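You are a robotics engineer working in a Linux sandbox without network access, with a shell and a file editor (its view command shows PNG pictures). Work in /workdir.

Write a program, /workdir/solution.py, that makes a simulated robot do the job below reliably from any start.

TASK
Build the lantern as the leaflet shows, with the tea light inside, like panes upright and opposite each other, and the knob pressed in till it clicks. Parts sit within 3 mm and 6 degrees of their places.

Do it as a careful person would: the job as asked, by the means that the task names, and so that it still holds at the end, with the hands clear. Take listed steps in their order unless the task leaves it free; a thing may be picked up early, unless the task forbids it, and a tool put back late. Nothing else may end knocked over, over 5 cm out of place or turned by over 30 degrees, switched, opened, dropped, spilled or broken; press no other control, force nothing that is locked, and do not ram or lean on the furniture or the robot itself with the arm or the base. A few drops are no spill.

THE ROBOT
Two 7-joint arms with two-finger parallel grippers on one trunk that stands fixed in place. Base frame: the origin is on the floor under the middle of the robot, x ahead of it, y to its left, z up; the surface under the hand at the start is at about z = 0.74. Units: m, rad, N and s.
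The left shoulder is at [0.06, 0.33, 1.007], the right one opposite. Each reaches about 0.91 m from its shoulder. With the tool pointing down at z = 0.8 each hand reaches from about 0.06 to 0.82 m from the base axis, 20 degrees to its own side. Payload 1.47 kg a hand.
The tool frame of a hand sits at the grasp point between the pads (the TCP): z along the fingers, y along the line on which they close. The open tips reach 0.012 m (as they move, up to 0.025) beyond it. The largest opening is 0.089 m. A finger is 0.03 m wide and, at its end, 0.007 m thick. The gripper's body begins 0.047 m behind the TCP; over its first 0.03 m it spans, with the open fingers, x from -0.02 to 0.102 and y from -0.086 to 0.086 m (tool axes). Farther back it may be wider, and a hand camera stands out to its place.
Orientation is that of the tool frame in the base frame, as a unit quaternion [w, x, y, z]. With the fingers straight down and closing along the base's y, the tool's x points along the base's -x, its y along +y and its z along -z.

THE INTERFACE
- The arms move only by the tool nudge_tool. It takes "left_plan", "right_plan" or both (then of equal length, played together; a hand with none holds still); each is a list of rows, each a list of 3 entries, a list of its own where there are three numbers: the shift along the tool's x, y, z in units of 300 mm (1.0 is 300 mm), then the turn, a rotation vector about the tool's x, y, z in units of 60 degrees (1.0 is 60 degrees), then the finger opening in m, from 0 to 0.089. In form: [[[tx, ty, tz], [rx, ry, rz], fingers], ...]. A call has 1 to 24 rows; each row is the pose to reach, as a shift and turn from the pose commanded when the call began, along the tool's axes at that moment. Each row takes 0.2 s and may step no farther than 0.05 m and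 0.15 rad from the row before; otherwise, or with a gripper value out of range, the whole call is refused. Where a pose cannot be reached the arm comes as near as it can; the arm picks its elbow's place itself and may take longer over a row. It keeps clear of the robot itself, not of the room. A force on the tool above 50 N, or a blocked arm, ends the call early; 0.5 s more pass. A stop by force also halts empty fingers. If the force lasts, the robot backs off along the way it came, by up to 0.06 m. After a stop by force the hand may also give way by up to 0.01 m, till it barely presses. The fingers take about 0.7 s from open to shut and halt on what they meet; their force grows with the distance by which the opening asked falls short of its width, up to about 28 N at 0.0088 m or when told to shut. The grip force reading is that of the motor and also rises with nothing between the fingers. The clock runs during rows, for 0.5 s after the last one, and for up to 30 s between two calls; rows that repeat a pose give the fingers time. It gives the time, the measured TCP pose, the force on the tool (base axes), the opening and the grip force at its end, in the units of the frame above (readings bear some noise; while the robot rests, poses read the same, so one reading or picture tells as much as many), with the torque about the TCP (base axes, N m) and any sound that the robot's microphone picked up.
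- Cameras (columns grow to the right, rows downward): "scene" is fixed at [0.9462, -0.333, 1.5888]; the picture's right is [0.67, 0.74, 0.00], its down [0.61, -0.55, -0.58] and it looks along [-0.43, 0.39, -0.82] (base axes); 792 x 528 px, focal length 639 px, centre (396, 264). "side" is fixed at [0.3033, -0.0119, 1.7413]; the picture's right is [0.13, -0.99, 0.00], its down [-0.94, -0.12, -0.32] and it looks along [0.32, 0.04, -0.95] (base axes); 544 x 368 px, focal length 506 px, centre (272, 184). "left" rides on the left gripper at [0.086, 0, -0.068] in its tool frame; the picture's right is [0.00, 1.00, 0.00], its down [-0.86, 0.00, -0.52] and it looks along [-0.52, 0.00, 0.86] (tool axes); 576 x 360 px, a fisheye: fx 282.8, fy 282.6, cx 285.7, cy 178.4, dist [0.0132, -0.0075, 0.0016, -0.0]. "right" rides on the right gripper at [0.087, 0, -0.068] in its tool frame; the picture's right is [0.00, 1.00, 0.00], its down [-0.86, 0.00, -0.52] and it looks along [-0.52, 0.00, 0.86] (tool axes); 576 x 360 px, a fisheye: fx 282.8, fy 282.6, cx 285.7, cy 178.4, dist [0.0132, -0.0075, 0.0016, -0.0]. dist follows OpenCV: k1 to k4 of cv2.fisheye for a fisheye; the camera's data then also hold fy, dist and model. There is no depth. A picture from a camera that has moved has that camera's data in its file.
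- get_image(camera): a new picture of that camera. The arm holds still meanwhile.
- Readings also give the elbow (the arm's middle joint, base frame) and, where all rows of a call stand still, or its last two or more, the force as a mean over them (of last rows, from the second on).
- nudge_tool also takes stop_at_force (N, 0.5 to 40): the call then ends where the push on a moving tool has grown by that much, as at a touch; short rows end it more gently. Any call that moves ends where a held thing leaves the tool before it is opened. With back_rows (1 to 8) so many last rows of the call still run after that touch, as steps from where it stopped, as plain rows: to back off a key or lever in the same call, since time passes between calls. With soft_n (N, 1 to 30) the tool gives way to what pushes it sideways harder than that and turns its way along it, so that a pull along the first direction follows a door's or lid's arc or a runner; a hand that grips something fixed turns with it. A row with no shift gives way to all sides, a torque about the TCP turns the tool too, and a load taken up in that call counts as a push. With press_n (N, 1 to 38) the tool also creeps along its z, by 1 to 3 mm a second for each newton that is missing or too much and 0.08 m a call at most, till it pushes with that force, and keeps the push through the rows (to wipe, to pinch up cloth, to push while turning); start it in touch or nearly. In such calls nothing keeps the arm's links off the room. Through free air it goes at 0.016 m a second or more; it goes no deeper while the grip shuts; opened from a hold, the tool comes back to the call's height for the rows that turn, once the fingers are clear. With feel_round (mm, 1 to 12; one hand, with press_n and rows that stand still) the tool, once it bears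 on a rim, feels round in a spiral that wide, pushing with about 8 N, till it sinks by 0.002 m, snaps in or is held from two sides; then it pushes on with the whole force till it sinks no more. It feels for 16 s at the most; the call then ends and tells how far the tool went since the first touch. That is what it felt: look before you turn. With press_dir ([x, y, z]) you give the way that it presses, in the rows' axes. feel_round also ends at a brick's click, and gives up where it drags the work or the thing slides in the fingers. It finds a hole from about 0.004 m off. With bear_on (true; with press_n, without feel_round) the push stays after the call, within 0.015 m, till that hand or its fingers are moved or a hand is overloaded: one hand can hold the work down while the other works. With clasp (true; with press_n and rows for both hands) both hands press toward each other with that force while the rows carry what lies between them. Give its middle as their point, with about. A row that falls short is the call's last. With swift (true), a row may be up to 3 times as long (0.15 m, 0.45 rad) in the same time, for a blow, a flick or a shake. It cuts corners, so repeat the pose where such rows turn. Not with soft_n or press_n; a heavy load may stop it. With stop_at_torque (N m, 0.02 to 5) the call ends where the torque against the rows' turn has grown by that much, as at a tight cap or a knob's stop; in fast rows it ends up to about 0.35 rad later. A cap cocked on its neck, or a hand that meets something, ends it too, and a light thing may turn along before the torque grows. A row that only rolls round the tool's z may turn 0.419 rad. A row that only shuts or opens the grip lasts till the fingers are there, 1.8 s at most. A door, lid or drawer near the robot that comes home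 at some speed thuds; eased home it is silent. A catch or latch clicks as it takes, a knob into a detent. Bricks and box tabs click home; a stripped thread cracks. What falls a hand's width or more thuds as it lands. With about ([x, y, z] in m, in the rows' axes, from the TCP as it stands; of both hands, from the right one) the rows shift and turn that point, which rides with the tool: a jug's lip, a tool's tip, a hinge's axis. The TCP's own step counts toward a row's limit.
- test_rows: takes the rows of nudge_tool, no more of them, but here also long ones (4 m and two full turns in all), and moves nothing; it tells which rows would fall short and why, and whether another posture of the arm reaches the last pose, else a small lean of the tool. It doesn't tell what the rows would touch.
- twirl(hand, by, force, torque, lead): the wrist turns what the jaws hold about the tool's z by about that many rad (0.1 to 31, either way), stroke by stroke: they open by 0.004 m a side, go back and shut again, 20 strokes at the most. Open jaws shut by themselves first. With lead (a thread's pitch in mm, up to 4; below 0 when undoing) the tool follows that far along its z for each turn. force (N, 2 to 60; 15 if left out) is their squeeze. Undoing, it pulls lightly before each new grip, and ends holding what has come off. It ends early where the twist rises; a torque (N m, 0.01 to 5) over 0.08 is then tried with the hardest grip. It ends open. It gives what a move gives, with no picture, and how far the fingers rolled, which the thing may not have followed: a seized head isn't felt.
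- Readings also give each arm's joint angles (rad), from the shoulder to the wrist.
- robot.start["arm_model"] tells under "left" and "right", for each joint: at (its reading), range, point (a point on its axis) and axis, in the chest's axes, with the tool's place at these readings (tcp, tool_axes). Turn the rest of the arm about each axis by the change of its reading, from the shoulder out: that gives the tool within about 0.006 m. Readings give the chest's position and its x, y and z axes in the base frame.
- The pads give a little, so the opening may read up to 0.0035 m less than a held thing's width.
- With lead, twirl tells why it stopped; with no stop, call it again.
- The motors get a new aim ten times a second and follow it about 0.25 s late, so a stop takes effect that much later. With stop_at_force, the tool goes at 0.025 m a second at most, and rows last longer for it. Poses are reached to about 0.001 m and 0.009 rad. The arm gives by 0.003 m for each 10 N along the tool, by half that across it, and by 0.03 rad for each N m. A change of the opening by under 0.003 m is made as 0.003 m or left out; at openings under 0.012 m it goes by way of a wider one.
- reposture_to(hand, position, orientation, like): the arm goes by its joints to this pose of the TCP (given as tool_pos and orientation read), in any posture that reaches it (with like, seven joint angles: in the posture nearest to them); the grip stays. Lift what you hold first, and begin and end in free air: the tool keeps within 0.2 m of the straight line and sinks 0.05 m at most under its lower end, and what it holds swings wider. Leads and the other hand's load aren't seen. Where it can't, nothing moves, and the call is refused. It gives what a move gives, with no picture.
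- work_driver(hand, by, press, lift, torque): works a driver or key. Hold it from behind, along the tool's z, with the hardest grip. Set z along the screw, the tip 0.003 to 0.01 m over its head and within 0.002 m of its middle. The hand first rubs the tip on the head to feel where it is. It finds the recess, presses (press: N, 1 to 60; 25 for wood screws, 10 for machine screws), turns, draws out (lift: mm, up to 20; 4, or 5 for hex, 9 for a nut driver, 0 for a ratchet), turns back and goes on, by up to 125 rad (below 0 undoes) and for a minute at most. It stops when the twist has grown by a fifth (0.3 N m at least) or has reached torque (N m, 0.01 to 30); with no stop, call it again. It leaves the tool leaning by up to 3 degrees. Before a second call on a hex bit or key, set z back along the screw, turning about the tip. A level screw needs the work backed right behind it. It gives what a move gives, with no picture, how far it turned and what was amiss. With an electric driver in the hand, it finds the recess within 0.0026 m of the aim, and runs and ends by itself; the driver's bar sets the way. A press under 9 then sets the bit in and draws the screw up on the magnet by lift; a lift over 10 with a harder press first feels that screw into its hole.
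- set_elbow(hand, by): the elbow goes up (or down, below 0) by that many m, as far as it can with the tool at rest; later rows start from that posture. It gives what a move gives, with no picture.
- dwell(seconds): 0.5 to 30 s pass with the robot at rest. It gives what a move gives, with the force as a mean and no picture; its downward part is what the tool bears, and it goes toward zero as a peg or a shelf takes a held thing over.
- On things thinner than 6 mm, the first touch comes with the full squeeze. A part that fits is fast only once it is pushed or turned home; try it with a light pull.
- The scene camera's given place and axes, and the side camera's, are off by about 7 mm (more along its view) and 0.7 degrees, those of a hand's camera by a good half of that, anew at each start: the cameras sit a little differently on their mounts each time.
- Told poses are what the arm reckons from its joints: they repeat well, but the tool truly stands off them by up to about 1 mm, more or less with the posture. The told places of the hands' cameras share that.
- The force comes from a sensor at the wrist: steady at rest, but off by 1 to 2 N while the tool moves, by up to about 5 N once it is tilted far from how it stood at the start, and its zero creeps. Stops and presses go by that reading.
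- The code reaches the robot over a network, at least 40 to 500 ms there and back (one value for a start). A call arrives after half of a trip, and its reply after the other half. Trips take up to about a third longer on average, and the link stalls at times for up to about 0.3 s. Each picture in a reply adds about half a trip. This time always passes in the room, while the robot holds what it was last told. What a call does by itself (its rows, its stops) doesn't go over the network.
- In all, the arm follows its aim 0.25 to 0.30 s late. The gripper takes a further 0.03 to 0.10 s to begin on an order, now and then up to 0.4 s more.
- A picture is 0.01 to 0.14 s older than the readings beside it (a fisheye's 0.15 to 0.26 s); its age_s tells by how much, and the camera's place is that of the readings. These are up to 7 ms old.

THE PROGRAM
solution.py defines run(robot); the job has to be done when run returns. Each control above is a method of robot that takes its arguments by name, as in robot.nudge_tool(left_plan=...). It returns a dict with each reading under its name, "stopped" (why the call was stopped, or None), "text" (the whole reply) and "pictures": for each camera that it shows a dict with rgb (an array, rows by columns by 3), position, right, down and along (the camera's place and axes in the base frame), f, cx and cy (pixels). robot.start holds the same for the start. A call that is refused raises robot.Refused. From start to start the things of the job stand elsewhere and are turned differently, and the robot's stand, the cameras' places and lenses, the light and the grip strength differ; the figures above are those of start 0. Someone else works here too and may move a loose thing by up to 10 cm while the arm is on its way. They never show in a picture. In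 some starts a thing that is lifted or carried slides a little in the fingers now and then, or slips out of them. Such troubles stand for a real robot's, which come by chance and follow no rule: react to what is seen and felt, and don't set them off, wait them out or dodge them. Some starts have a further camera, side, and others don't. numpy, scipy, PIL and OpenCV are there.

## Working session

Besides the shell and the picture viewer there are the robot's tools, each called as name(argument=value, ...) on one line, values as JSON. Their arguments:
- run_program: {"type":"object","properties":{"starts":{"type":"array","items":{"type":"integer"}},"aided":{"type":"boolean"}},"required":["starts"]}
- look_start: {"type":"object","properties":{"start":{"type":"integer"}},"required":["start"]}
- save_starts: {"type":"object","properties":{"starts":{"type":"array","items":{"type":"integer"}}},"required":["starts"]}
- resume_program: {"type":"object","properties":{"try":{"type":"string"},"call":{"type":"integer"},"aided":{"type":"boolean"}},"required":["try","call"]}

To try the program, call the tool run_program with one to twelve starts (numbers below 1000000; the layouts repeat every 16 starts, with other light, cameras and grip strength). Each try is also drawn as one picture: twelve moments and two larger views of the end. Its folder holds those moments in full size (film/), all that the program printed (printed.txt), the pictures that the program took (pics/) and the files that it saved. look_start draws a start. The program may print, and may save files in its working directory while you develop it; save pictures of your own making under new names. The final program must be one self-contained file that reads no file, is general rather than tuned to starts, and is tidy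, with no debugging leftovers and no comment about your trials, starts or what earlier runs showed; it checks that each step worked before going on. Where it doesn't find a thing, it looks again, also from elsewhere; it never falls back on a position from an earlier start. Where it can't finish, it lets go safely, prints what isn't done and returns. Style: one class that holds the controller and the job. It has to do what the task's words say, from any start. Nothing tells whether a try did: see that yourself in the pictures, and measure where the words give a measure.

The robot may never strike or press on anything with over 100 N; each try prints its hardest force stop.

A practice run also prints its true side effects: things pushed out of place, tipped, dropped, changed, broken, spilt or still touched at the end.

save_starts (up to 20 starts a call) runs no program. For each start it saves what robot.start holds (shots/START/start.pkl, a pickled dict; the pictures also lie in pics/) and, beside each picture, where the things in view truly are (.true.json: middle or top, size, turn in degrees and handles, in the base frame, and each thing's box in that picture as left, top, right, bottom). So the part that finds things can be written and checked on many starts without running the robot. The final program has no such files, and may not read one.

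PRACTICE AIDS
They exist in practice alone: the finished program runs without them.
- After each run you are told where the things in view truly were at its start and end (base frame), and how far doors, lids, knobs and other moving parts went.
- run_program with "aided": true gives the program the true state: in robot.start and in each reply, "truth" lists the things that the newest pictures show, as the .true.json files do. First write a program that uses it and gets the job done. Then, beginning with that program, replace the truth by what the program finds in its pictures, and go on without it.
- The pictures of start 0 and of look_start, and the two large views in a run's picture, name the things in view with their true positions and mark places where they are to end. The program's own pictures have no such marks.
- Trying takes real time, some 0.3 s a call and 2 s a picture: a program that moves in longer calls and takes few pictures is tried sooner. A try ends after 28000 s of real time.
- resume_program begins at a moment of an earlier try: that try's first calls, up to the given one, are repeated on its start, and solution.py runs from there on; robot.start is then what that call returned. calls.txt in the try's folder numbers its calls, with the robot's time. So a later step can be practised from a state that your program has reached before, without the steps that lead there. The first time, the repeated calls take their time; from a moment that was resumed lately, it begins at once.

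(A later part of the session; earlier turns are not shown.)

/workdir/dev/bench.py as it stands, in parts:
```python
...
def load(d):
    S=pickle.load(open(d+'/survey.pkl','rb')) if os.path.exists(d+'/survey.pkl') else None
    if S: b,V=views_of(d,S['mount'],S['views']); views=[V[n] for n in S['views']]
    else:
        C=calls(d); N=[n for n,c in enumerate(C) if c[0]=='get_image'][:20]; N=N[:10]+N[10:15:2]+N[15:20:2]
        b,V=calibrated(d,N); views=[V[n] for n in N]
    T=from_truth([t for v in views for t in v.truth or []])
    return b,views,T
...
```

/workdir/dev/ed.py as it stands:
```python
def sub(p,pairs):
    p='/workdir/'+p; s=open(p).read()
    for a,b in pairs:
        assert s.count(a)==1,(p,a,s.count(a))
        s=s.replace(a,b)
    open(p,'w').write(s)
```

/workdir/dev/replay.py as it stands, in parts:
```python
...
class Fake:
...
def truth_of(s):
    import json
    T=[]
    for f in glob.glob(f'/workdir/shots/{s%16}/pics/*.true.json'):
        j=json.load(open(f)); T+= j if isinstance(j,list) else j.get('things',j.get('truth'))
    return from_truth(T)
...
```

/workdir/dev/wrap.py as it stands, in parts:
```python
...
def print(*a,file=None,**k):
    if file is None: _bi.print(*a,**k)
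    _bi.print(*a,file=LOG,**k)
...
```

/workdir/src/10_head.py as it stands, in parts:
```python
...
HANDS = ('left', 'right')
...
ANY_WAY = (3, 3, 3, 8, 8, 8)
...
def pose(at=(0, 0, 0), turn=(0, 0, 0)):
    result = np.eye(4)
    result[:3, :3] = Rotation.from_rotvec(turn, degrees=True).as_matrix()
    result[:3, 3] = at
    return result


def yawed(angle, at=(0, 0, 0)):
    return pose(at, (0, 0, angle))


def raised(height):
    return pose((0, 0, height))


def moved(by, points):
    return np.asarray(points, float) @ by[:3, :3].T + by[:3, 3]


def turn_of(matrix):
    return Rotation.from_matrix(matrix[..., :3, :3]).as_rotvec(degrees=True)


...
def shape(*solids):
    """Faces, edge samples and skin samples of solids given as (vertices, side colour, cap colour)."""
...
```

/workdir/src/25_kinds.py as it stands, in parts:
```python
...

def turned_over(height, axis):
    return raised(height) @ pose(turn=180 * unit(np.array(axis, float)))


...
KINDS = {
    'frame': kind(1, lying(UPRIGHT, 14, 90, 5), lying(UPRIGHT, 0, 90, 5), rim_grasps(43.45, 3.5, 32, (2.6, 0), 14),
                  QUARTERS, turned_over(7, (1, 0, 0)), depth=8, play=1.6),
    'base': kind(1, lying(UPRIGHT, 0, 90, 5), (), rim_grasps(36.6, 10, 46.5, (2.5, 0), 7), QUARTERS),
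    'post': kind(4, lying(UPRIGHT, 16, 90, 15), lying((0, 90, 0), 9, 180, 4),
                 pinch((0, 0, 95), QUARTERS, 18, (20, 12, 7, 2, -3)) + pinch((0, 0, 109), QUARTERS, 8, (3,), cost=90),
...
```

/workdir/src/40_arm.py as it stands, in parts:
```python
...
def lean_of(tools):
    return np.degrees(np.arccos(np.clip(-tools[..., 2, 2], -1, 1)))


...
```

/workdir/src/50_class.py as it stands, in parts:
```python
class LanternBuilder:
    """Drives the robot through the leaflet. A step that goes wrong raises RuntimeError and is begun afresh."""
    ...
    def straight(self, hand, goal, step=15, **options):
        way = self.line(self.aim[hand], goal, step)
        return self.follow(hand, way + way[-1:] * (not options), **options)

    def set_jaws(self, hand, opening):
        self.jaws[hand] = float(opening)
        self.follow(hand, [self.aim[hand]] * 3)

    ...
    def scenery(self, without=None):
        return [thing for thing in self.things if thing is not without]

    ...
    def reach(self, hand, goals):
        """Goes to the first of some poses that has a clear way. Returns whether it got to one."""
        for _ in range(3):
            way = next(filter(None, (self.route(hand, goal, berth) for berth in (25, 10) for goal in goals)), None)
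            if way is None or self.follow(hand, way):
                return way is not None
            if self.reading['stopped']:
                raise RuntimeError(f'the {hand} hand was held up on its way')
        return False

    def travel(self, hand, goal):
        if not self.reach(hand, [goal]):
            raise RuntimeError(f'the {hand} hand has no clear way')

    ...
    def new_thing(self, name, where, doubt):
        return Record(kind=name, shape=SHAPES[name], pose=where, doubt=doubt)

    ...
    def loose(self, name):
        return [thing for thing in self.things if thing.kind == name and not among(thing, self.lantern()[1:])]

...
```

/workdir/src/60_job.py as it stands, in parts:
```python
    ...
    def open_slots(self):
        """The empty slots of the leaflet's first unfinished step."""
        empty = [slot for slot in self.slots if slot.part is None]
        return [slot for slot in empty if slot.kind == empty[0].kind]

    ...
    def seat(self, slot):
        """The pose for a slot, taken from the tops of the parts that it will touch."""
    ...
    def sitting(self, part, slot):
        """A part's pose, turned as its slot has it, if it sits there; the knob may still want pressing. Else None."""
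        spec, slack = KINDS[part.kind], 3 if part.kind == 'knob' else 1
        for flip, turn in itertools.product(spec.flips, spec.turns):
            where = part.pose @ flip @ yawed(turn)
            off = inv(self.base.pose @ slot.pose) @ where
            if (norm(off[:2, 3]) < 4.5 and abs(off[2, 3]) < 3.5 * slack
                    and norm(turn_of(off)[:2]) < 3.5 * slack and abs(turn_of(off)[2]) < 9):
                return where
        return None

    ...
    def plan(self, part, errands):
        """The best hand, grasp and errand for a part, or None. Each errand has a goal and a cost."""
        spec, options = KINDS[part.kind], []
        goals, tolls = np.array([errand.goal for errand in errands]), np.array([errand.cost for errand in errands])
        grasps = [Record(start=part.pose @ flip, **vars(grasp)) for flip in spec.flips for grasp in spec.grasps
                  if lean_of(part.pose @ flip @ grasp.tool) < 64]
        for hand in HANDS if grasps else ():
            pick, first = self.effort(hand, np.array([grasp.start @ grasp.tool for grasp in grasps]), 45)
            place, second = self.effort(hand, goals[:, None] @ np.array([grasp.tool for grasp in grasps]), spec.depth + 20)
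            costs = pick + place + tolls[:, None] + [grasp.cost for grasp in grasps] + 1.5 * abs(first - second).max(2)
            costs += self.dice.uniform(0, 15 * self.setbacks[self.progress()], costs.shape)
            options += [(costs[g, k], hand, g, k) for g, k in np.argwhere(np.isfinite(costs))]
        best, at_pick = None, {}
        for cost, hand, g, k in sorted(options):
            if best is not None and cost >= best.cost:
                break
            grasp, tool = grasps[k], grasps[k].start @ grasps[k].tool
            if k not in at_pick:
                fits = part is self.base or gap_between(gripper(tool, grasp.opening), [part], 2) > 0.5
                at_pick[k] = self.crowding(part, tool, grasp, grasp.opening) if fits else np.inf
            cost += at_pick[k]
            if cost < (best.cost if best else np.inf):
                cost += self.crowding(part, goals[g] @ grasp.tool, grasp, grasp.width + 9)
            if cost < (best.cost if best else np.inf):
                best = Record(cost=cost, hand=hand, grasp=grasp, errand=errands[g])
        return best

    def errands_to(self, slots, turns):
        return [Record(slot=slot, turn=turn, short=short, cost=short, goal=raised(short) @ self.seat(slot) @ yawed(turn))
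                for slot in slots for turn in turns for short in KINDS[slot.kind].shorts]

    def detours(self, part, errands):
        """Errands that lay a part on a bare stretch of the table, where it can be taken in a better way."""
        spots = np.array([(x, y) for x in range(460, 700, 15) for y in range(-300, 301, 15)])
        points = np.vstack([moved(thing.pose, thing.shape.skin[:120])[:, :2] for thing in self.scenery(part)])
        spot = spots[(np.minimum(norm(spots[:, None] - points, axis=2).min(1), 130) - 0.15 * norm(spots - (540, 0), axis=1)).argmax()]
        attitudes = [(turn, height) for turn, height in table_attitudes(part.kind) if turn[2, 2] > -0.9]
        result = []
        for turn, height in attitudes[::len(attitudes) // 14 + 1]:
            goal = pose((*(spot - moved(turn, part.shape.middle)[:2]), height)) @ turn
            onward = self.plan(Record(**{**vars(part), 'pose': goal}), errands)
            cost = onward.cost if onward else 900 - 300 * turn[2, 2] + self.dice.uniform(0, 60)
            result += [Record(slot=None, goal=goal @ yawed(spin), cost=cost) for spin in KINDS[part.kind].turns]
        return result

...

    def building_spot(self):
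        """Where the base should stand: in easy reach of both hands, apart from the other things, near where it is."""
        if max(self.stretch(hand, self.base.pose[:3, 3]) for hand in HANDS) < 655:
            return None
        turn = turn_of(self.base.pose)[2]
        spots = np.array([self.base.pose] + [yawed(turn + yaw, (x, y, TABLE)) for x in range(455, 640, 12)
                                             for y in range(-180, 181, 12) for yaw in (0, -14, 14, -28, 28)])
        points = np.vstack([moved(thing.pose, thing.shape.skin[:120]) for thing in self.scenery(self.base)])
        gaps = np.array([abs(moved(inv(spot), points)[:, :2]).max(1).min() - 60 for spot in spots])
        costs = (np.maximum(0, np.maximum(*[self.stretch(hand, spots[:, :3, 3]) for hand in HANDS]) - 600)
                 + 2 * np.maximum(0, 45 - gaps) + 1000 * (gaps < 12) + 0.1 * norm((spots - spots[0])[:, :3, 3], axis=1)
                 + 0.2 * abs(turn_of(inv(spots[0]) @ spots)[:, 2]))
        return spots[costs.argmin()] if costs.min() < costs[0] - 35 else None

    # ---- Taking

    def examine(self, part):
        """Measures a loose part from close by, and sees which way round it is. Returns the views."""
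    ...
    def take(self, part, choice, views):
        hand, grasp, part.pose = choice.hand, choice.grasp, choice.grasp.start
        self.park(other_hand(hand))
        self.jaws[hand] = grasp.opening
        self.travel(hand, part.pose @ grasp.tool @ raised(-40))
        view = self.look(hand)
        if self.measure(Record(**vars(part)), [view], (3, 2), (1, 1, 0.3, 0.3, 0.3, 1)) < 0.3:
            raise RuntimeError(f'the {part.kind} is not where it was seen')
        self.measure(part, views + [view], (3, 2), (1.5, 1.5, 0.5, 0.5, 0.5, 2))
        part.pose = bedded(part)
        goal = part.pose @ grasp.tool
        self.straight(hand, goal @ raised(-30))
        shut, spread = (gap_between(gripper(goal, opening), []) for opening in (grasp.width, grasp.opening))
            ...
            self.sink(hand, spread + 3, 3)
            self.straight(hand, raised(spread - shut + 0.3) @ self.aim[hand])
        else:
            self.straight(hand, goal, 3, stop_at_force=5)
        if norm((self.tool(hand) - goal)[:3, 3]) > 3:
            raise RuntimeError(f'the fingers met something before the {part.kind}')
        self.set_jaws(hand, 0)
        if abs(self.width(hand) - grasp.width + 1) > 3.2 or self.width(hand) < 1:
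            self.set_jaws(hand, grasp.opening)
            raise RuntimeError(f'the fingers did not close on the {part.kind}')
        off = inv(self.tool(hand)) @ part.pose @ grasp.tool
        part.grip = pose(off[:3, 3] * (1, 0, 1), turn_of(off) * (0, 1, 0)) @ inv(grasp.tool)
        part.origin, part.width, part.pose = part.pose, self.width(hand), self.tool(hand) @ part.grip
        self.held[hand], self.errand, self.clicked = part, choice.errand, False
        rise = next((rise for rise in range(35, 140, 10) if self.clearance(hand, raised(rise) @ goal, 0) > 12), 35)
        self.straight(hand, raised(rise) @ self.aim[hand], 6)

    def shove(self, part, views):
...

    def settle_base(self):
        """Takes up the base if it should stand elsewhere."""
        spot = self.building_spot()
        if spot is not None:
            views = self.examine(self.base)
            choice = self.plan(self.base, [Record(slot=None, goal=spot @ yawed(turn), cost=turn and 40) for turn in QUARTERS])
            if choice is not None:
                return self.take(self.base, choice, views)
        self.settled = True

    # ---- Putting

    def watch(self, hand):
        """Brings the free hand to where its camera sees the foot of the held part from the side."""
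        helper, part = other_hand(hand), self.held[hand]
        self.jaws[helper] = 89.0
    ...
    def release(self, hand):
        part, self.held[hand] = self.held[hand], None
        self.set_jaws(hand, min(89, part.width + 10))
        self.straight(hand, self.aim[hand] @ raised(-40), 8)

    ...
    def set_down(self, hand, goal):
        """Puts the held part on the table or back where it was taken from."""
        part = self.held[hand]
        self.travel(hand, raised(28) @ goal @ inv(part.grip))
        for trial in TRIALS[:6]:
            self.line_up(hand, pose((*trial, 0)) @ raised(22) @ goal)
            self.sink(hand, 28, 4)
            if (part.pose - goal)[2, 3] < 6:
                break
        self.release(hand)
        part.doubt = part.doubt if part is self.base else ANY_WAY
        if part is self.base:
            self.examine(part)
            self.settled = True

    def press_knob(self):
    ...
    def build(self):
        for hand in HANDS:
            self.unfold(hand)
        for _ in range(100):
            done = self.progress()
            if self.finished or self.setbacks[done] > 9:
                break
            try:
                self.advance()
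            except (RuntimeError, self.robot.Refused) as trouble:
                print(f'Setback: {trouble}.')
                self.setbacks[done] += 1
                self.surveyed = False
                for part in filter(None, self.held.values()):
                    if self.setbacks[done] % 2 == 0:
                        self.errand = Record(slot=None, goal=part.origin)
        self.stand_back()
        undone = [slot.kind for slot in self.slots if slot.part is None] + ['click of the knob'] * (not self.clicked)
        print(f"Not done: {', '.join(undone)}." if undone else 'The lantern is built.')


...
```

```bash
cd /workdir/dev; cat > e.py <<'E'
from ed import sub
sub('src/50_class.py',[("for berth in (25, 10) for goal in goals","for berth in (25, 10, 4) for goal in goals")])
sub('src/25_kinds.py',[('''def turned_over(height, axis):''','''def errand_to(goal, cost=0, slot=None, turn=0, short=0, via=()):
    """Where a part is to go: into a slot, with a turn and let go short of its seat, or on to the table, via some poses."""
    return Record(goal=goal, cost=cost, slot=slot, turn=turn, short=short, via=via)


def turned_over(height, axis):''')])
s=open('/workdir/src/60_job.py').read()
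a=s.index('    def building_spot(self):'); z=s.index('    # ---- Taking')
s=s[:a]+'''    def plan_slide(self):
        """Poses that lead the base into the clear and into easy reach of both hands; and the small parts in that way."""
        start, others = self.base.pose, self.scenery(self.base)
        moves = np.array([(0, 0, 0)] + [(x - start[0, 3], y - start[1, 3], yaw) for x in range(455, 680, 12)
                                        for y in range(-180, 181, 12) for yaw in (0, -14, 14, -28, 28)])
        ways = np.array([[pose((x, y, 0)) @ start @ yawed(yaw) for x, y, yaw in np.linspace(0, move, 6)] for move in moves])
        back = inv(ways)[..., :2, :]
        gaps = np.array([abs(back[..., :3] @ moved(thing.pose, thing.shape.skin[:120]).T + back[..., 3:]).max(2).min(2) - 60
                         for thing in others])
        crowding = 2 * np.maximum(0, 45 - gaps[..., -1]) + 1000 * (gaps.min(2) < np.minimum(10, gaps[..., 0] - 1))
        tolls = np.array([{'roof': 50, 'tea light': 50, 'knob': 90}.get(thing.kind, np.inf) for thing in others])
        stretch = np.maximum(*[self.stretch(hand, ways[:, -1, :3, 3]) for hand in HANDS])
        costs = (np.maximum(stretch, 600) + 2 * np.maximum(stretch, 655) + np.minimum(crowding, tolls[:, None]).sum(0)
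                 + 0.1 * norm(moves[:, :2], axis=1) + 0.2 * abs(moves[:, 2]))
        best = costs.argmin()
        if stretch[0] < 660 or costs[best] > costs[0] - 35:
            return None, []
        return ways[best], [thing for thing, wanted in zip(others, crowding[:, best] > tolls) if wanted]

'''+s[z:]
a=s.index('    def settle_base(self):'); z=s.index('    # ---- Putting')
s=s[:a]+'''    def settle_base(self):
        """If the base should be slid elsewhere, takes up a part that is in its way, or else the base."""
        way, hindrances = self.plan_slide()
        choice, part = None, [*hindrances, self.base][0]
        if way is not None:
            views, errands = self.examine(part), [errand_to(way[-1], via=way[1:-1])]
            if hindrances:
                spot = self.bare_spot(self.scenery(part) + [self.new_thing('base', where, None) for where in way])
                errands = [errand_to(pose((*spot - part.pose[:2, 3], 0)) @ part.pose @ yawed(turn)) for turn in KINDS[part.kind].turns]
            choice = self.plan(part, errands)
        self.settled = choice is None
        if choice is not None:
            self.take(part, choice, views)

'''+s[z:]
open('/workdir/src/60_job.py','w').write(s)
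sub('src/60_job.py',[
("3 if part.kind == 'knob' else 1","4.5 if part.kind == 'knob' else 1"),
("cost += self.crowding(part, goals[g] @ grasp.tool, grasp, grasp.width + 9)",
 "cost += max(self.crowding(part, where @ grasp.tool, grasp, grasp.width + 9) for where in (goals[g], *errands[g].via))"),
("""        return [Record(slot=slot, turn=turn, short=short, cost=short, goal=raised(short) @ self.seat(slot) @ yawed(turn))
""","""        return [errand_to(raised(short) @ self.seat(slot) @ yawed(turn), short, slot, turn, short)
"""),
('''    def detours(self, part, errands):
        """Errands that lay a part on a bare stretch of the table, where it can be taken in a better way."""
        spots = np.array([(x, y) for x in range(460, 700, 15) for y in range(-300, 301, 15)])
        points = np.vstack([moved(thing.pose, thing.shape.skin[:120])[:, :2] for thing in self.scenery(part)])
        spot = spots[(np.minimum(norm(spots[:, None] - points, axis=2).min(1), 130) - 0.15 * norm(spots - (540, 0), axis=1)).argmax()]
''','''    def bare_spot(self, things):
        """A place on the table that is in easy reach and far from some things."""
        spots = np.array([(x, y) for x in range(430, 700, 15) for y in range(-420, 421, 15)])
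        points = np.vstack([moved(thing.pose, thing.shape.skin[:120])[:, :2] for thing in things])
        room = np.minimum(norm(spots[:, None] - points, axis=2).min(1), 130)
        return spots[(room - 0.15 * norm(spots - (540, 0), axis=1)).argmax()]

    def detours(self, part, errands):
        """Errands that lay a part on a bare stretch of the table, where it can be taken in a better way."""
        spot = self.bare_spot(self.scenery(part))
'''),
("[Record(slot=None, goal=goal @ yawed(spin), cost=cost) for spin","[errand_to(goal @ yawed(spin), cost) for spin"),
("self.errand = Record(slot=None, goal=part.origin)","self.errand = errand_to(part.origin)"),
("""        self.jaws[hand] = grasp.opening
        self.travel(hand, part.pose @ grasp.tool @ raised(-40))""","""        self.set_jaws(hand, grasp.opening)
        self.travel(hand, part.pose @ grasp.tool @ raised(-40))"""),
("        self.straight(hand, raised(rise) @ self.aim[hand], 6)\n","        self.straight(hand, raised(1 if part is self.base else rise) @ self.aim[hand], 6)\n"),
('''        """Puts the held part on the table or back where it was taken from."""
        part = self.held[hand]
''','''        """Puts the held part on the table or back where it was taken from."""
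        part = self.held[hand]
        if part is self.base:
            return self.slide_base(hand, goal)
'''),
('''        part.doubt = part.doubt if part is self.base else ANY_WAY
        if part is self.base:
            self.examine(part)
            self.settled = True
''','''        part.doubt = ANY_WAY

    def slide_base(self, hand, goal):
        """Leads the base along the table: its rim gives too little hold to carry it over other things."""
        self.straight(hand, raised(1) @ goal @ inv(self.base.grip), 4, stop_at_force=6)
        self.release(hand)
        self.examine(self.base)
'''),
])
E
python e.py; cd ..; ./build.sh; cat dev/t_common.py | head -40; cat dev/t7.py | head -50
```

```text
import sys,pickle,glob,time,os
import numpy as np, cv2
np.set_printoptions(precision=2,suppress=True,linewidth=220)
def loadsrc(g,upto='99'):
    exec(compile(''.join(open(f).read() for f in sorted(glob.glob('/workdir/src/[0-9]*.py')) if os.path.basename(f)[:2]<=upto),'core','exec'),g)
loadsrc(globals(),os.environ.get('UPTO','99'))
NAMES={'lantern base':'base','grooved post':'post','battery tea light':'tea light','red star pane':'red pane','green tree pane':'green pane','top frame':'frame','lantern roof':'roof','brass knob':'knob','frame rest':'frame rest','post block':'post block','pane block':'pane block'}
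def from_truth(T):
    out=[]
    for t in T:
        k=NAMES.get(t['name'])
        if not k: continue
        f=SHAPES[k]; c=np.array(t['centre'])*1000
        P=yawed(t['yaw'],c)
        if k=='knob': P=P@pose(turn=(0,t['tilt'],0))
        P=P@pose(-f.middle)
        if any(o.kind==k and norm(o.pose[:3,3]-P[:3,3])<8 for o in out): continue
        out.append(Record(kind=k,shape=f,pose=P,t=t))
    return out
def rawview(f,h=None):
    r=pickle.load(open(f,'rb')); h,pic=list(r['pictures'].items())[0]
    told=np.eye(4); told[:3,:3]=Rotation.from_matrix(np.column_stack([pic['right'],pic['down'],pic['along']])).as_matrix(); told[:3,3]=np.array(pic['position'])*1000
    fx=os.path.dirname(f)+f'/fix_{h}.npy'; x=np.load(fx) if os.path.exists(fx) else np.zeros(6)
    return Record(told=told,pose=told@pose(x[:3]*1000,np.degrees(x[3:])),focal=np.array([pic['f'],pic['fy']]),centre=np.array([pic['cx'],pic['cy']]),lens=np.r_[np.array(pic['dist'])[::-1],1],rgb=pic['rgb'],r=r,hand=h)
def overlay(v,things,sc=3,crop=None,rgb=None):
    im=(255*((v.rgb if rgb is None else rgb)[:,:,::-1]/255.)**0.7).astype(np.uint8); im=cv2.resize(im,None,fx=sc,fy=sc,interpolation=cv2.INTER_CUBIC)
    for t in things:
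        P=moved(t.pose,t.shape.edges[:,:3]); d=P-v.pose[:3,3]; dep,_=cast(things,v.pose[:3,3],unit(d))
        for u in project(v,P[dep>norm(d,axis=1)-0.5]):
            if abs(u).max()<2000: cv2.circle(im,tuple(np.round((u+0.5)*sc-0.5).astype(int).tolist()),1,(255,255,0),-1)
    if crop is not None:
        c=(project(v,np.array(crop[0],float))*sc).astype(int); r=crop[1]
        im=cv2.getRectSubPix(im,(2*r,2*r),tuple(map(float,c)))
    return im
def mont(ims,cols,out='/workdir/view/a.png'):
    H=max(i.shape[0] for i in ims);W=max(i.shape[1] for i in ims); rows=(len(ims)+cols-1)//cols
    o=np.zeros((rows*H,cols*W,3),np.uint8)
    for k,i in enumerate(ims): o[(k//cols)*H:(k//cols)*H+i.shape[0],(k%cols)*W:(k%cols)*W+i.shape[1]]=i
    cv2.imwrite(out,o)
def fullview(f,nofix=False):
from replay import *
for s in map(int,sys.argv[1:]):
    st=pickle.load(open(f'shots/{s}/start.pkl','rb')); b=LanternBuilder(Fake(st))
    b.things=truth_of(s)
    for t in b.things:
        t.doubt=None
        if t.kind=='knob': pass
    P=[t for t in b.things if t.kind=='post']
    b.base=[t for t in b.things if t.kind=='base'][0]
    spot=b.building_spot(); out=f'{s}: base {b.base.pose[:2,3].round()} -> {None if spot is None else spot[:2,3].round()} '
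    if spot is not None:
        c=b.plan(b.base,[Record(goal=spot@yawed(t),cost=t and 40) for t in QUARTERS]); out+=f'({c.hand[0]}{c.cost:.0f}) ' if c else 'NONE '; b.base.pose=spot
    t0=time.time()
    for sl in b.slots:
        name=sl.kind
        if not b.loose(name): out+=f' {name}:unseen'; part=b.new_thing(name,None,None); c=None
        else:
            part=min(b.loose(name),key=lambda thing:min(b.stretch(h,thing.pose[:3,3]) for h in HANDS)); c=1
        goals=b.errands_to(b.open_slots(),KINDS[name].turns)
        if c:
            c=b.plan(part,goals)
            out+=f' {name[:2]}:'+(f'{c.hand[0]}{c.cost:.0f}/{lean_of(c.grasp.start@c.grasp.tool):.0f}/{c.grasp.width:.0f}' if c else 'NONE')
        x=(c.errand if c else goals[0]).slot; x.part=part; part.pose=b.base.pose@x.pose
    print(out,f'{time.time()-t0:.0f}s',flush=True)
```

```bash
cd /workdir; cat > dev/t7.py <<'E'
from replay import *
for s in map(int,sys.argv[1:]):
    st=pickle.load(open(f'/workdir/shots/{s}/start.pkl','rb')); b=LanternBuilder(Fake(st))
    b.things=truth_of(s)
    for t in b.things: t.doubt=None
    b.base=[t for t in b.things if t.kind=='base'][0]
    out=f'{s}: base {b.base.pose[:2,3].round()}'
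    b.examine=lambda p:[]
    def take(part,c,views):
        global out
        out+=f' [{part.kind} -> {c.errand.goal[:2,3].round()} {turn_of(inv(part.pose)@c.errand.goal)[2]:.0f} {c.hand[0]}{c.cost:.0f}]'; part.pose=c.errand.goal
    b.take=take; t0=time.time()
    for _ in range(5):
        if not b.settled: b.settle_base()
    out+=f' {time.time()-t0:.0f}s'
    for sl in b.slots:
        name=sl.kind
        if not b.loose(name): out+=f' {name}:unseen'; part=b.new_thing(name,None,None); c=None
        else:
            part=min(b.loose(name),key=lambda thing:min(b.stretch(h,thing.pose[:3,3]) for h in HANDS)); c=1
        goals=b.errands_to(b.open_slots(),KINDS[name].turns)
        if c:
            c=b.plan(part,goals)
            out+=f' {name[:2]}:'+(f'{c.hand[0]}{c.cost:.0f}/{lean_of(c.grasp.start@c.grasp.tool):.0f}/{c.grasp.width:.0f}' if c else 'NONE')
        x=(c.errand if c else goals[0]).slot; x.part=part; part.pose=b.base.pose@x.pose
    print(out,f'{time.time()-t0:.0f}s',flush=True)
E
cd dev; python t7.py 10 14 15 2
```

```text
10: base [701. -18.] [roof -> [ 430. -255.] -0 l1] [base -> [467. -48.] 28 r2] 4s te:l0/0/38 po:l1/0/18 po:l1/0/18 po:l2/0/18 po:l2/0/18 re:r22/0/3 re:r23/0/3 gr:r24/0/3 gr:r24/0/3 fr:l1/0/32 ro:r1/0/26 kn:l54/1/18 18s
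14: base [678.   6.] [base -> [527. -36.] -0 l1] 2s te:l0/0/38 po:l1/0/18 po:l1/0/18 po:l2/0/18 po:l2/0/18 re:r24/0/3 re:r24/0/3 gr:r23/0/3 gr:r23/0/3 fr:l1/0/32 ro:r1/0/26 kn:l54/1/18 15s
15: base [549. 171.] [base -> [479.  96.] 0 l0] 2s te:r1/0/38 po:l1/0/18 po:l1/0/18 po:l4/0/18 po:l6/0/18 re:l29/0/3 re:r31/10/3 gr:r23/0/3 gr:r27/0/3 fr:l1/0/32 ro:r1/0/26 kn:l55/1/18 13s
2: base [623.   4.] 1s te:l2/0/38 po:l1/0/18 po:l1/0/18 po:l4/0/18 po:l8/10/18 re:r24/0/3 re:r37/10/3 gr:r23/0/3 gr:r30/10/3 fr:r1/0/32 ro:l1/0/26 kn:l55/1/18 13s
```

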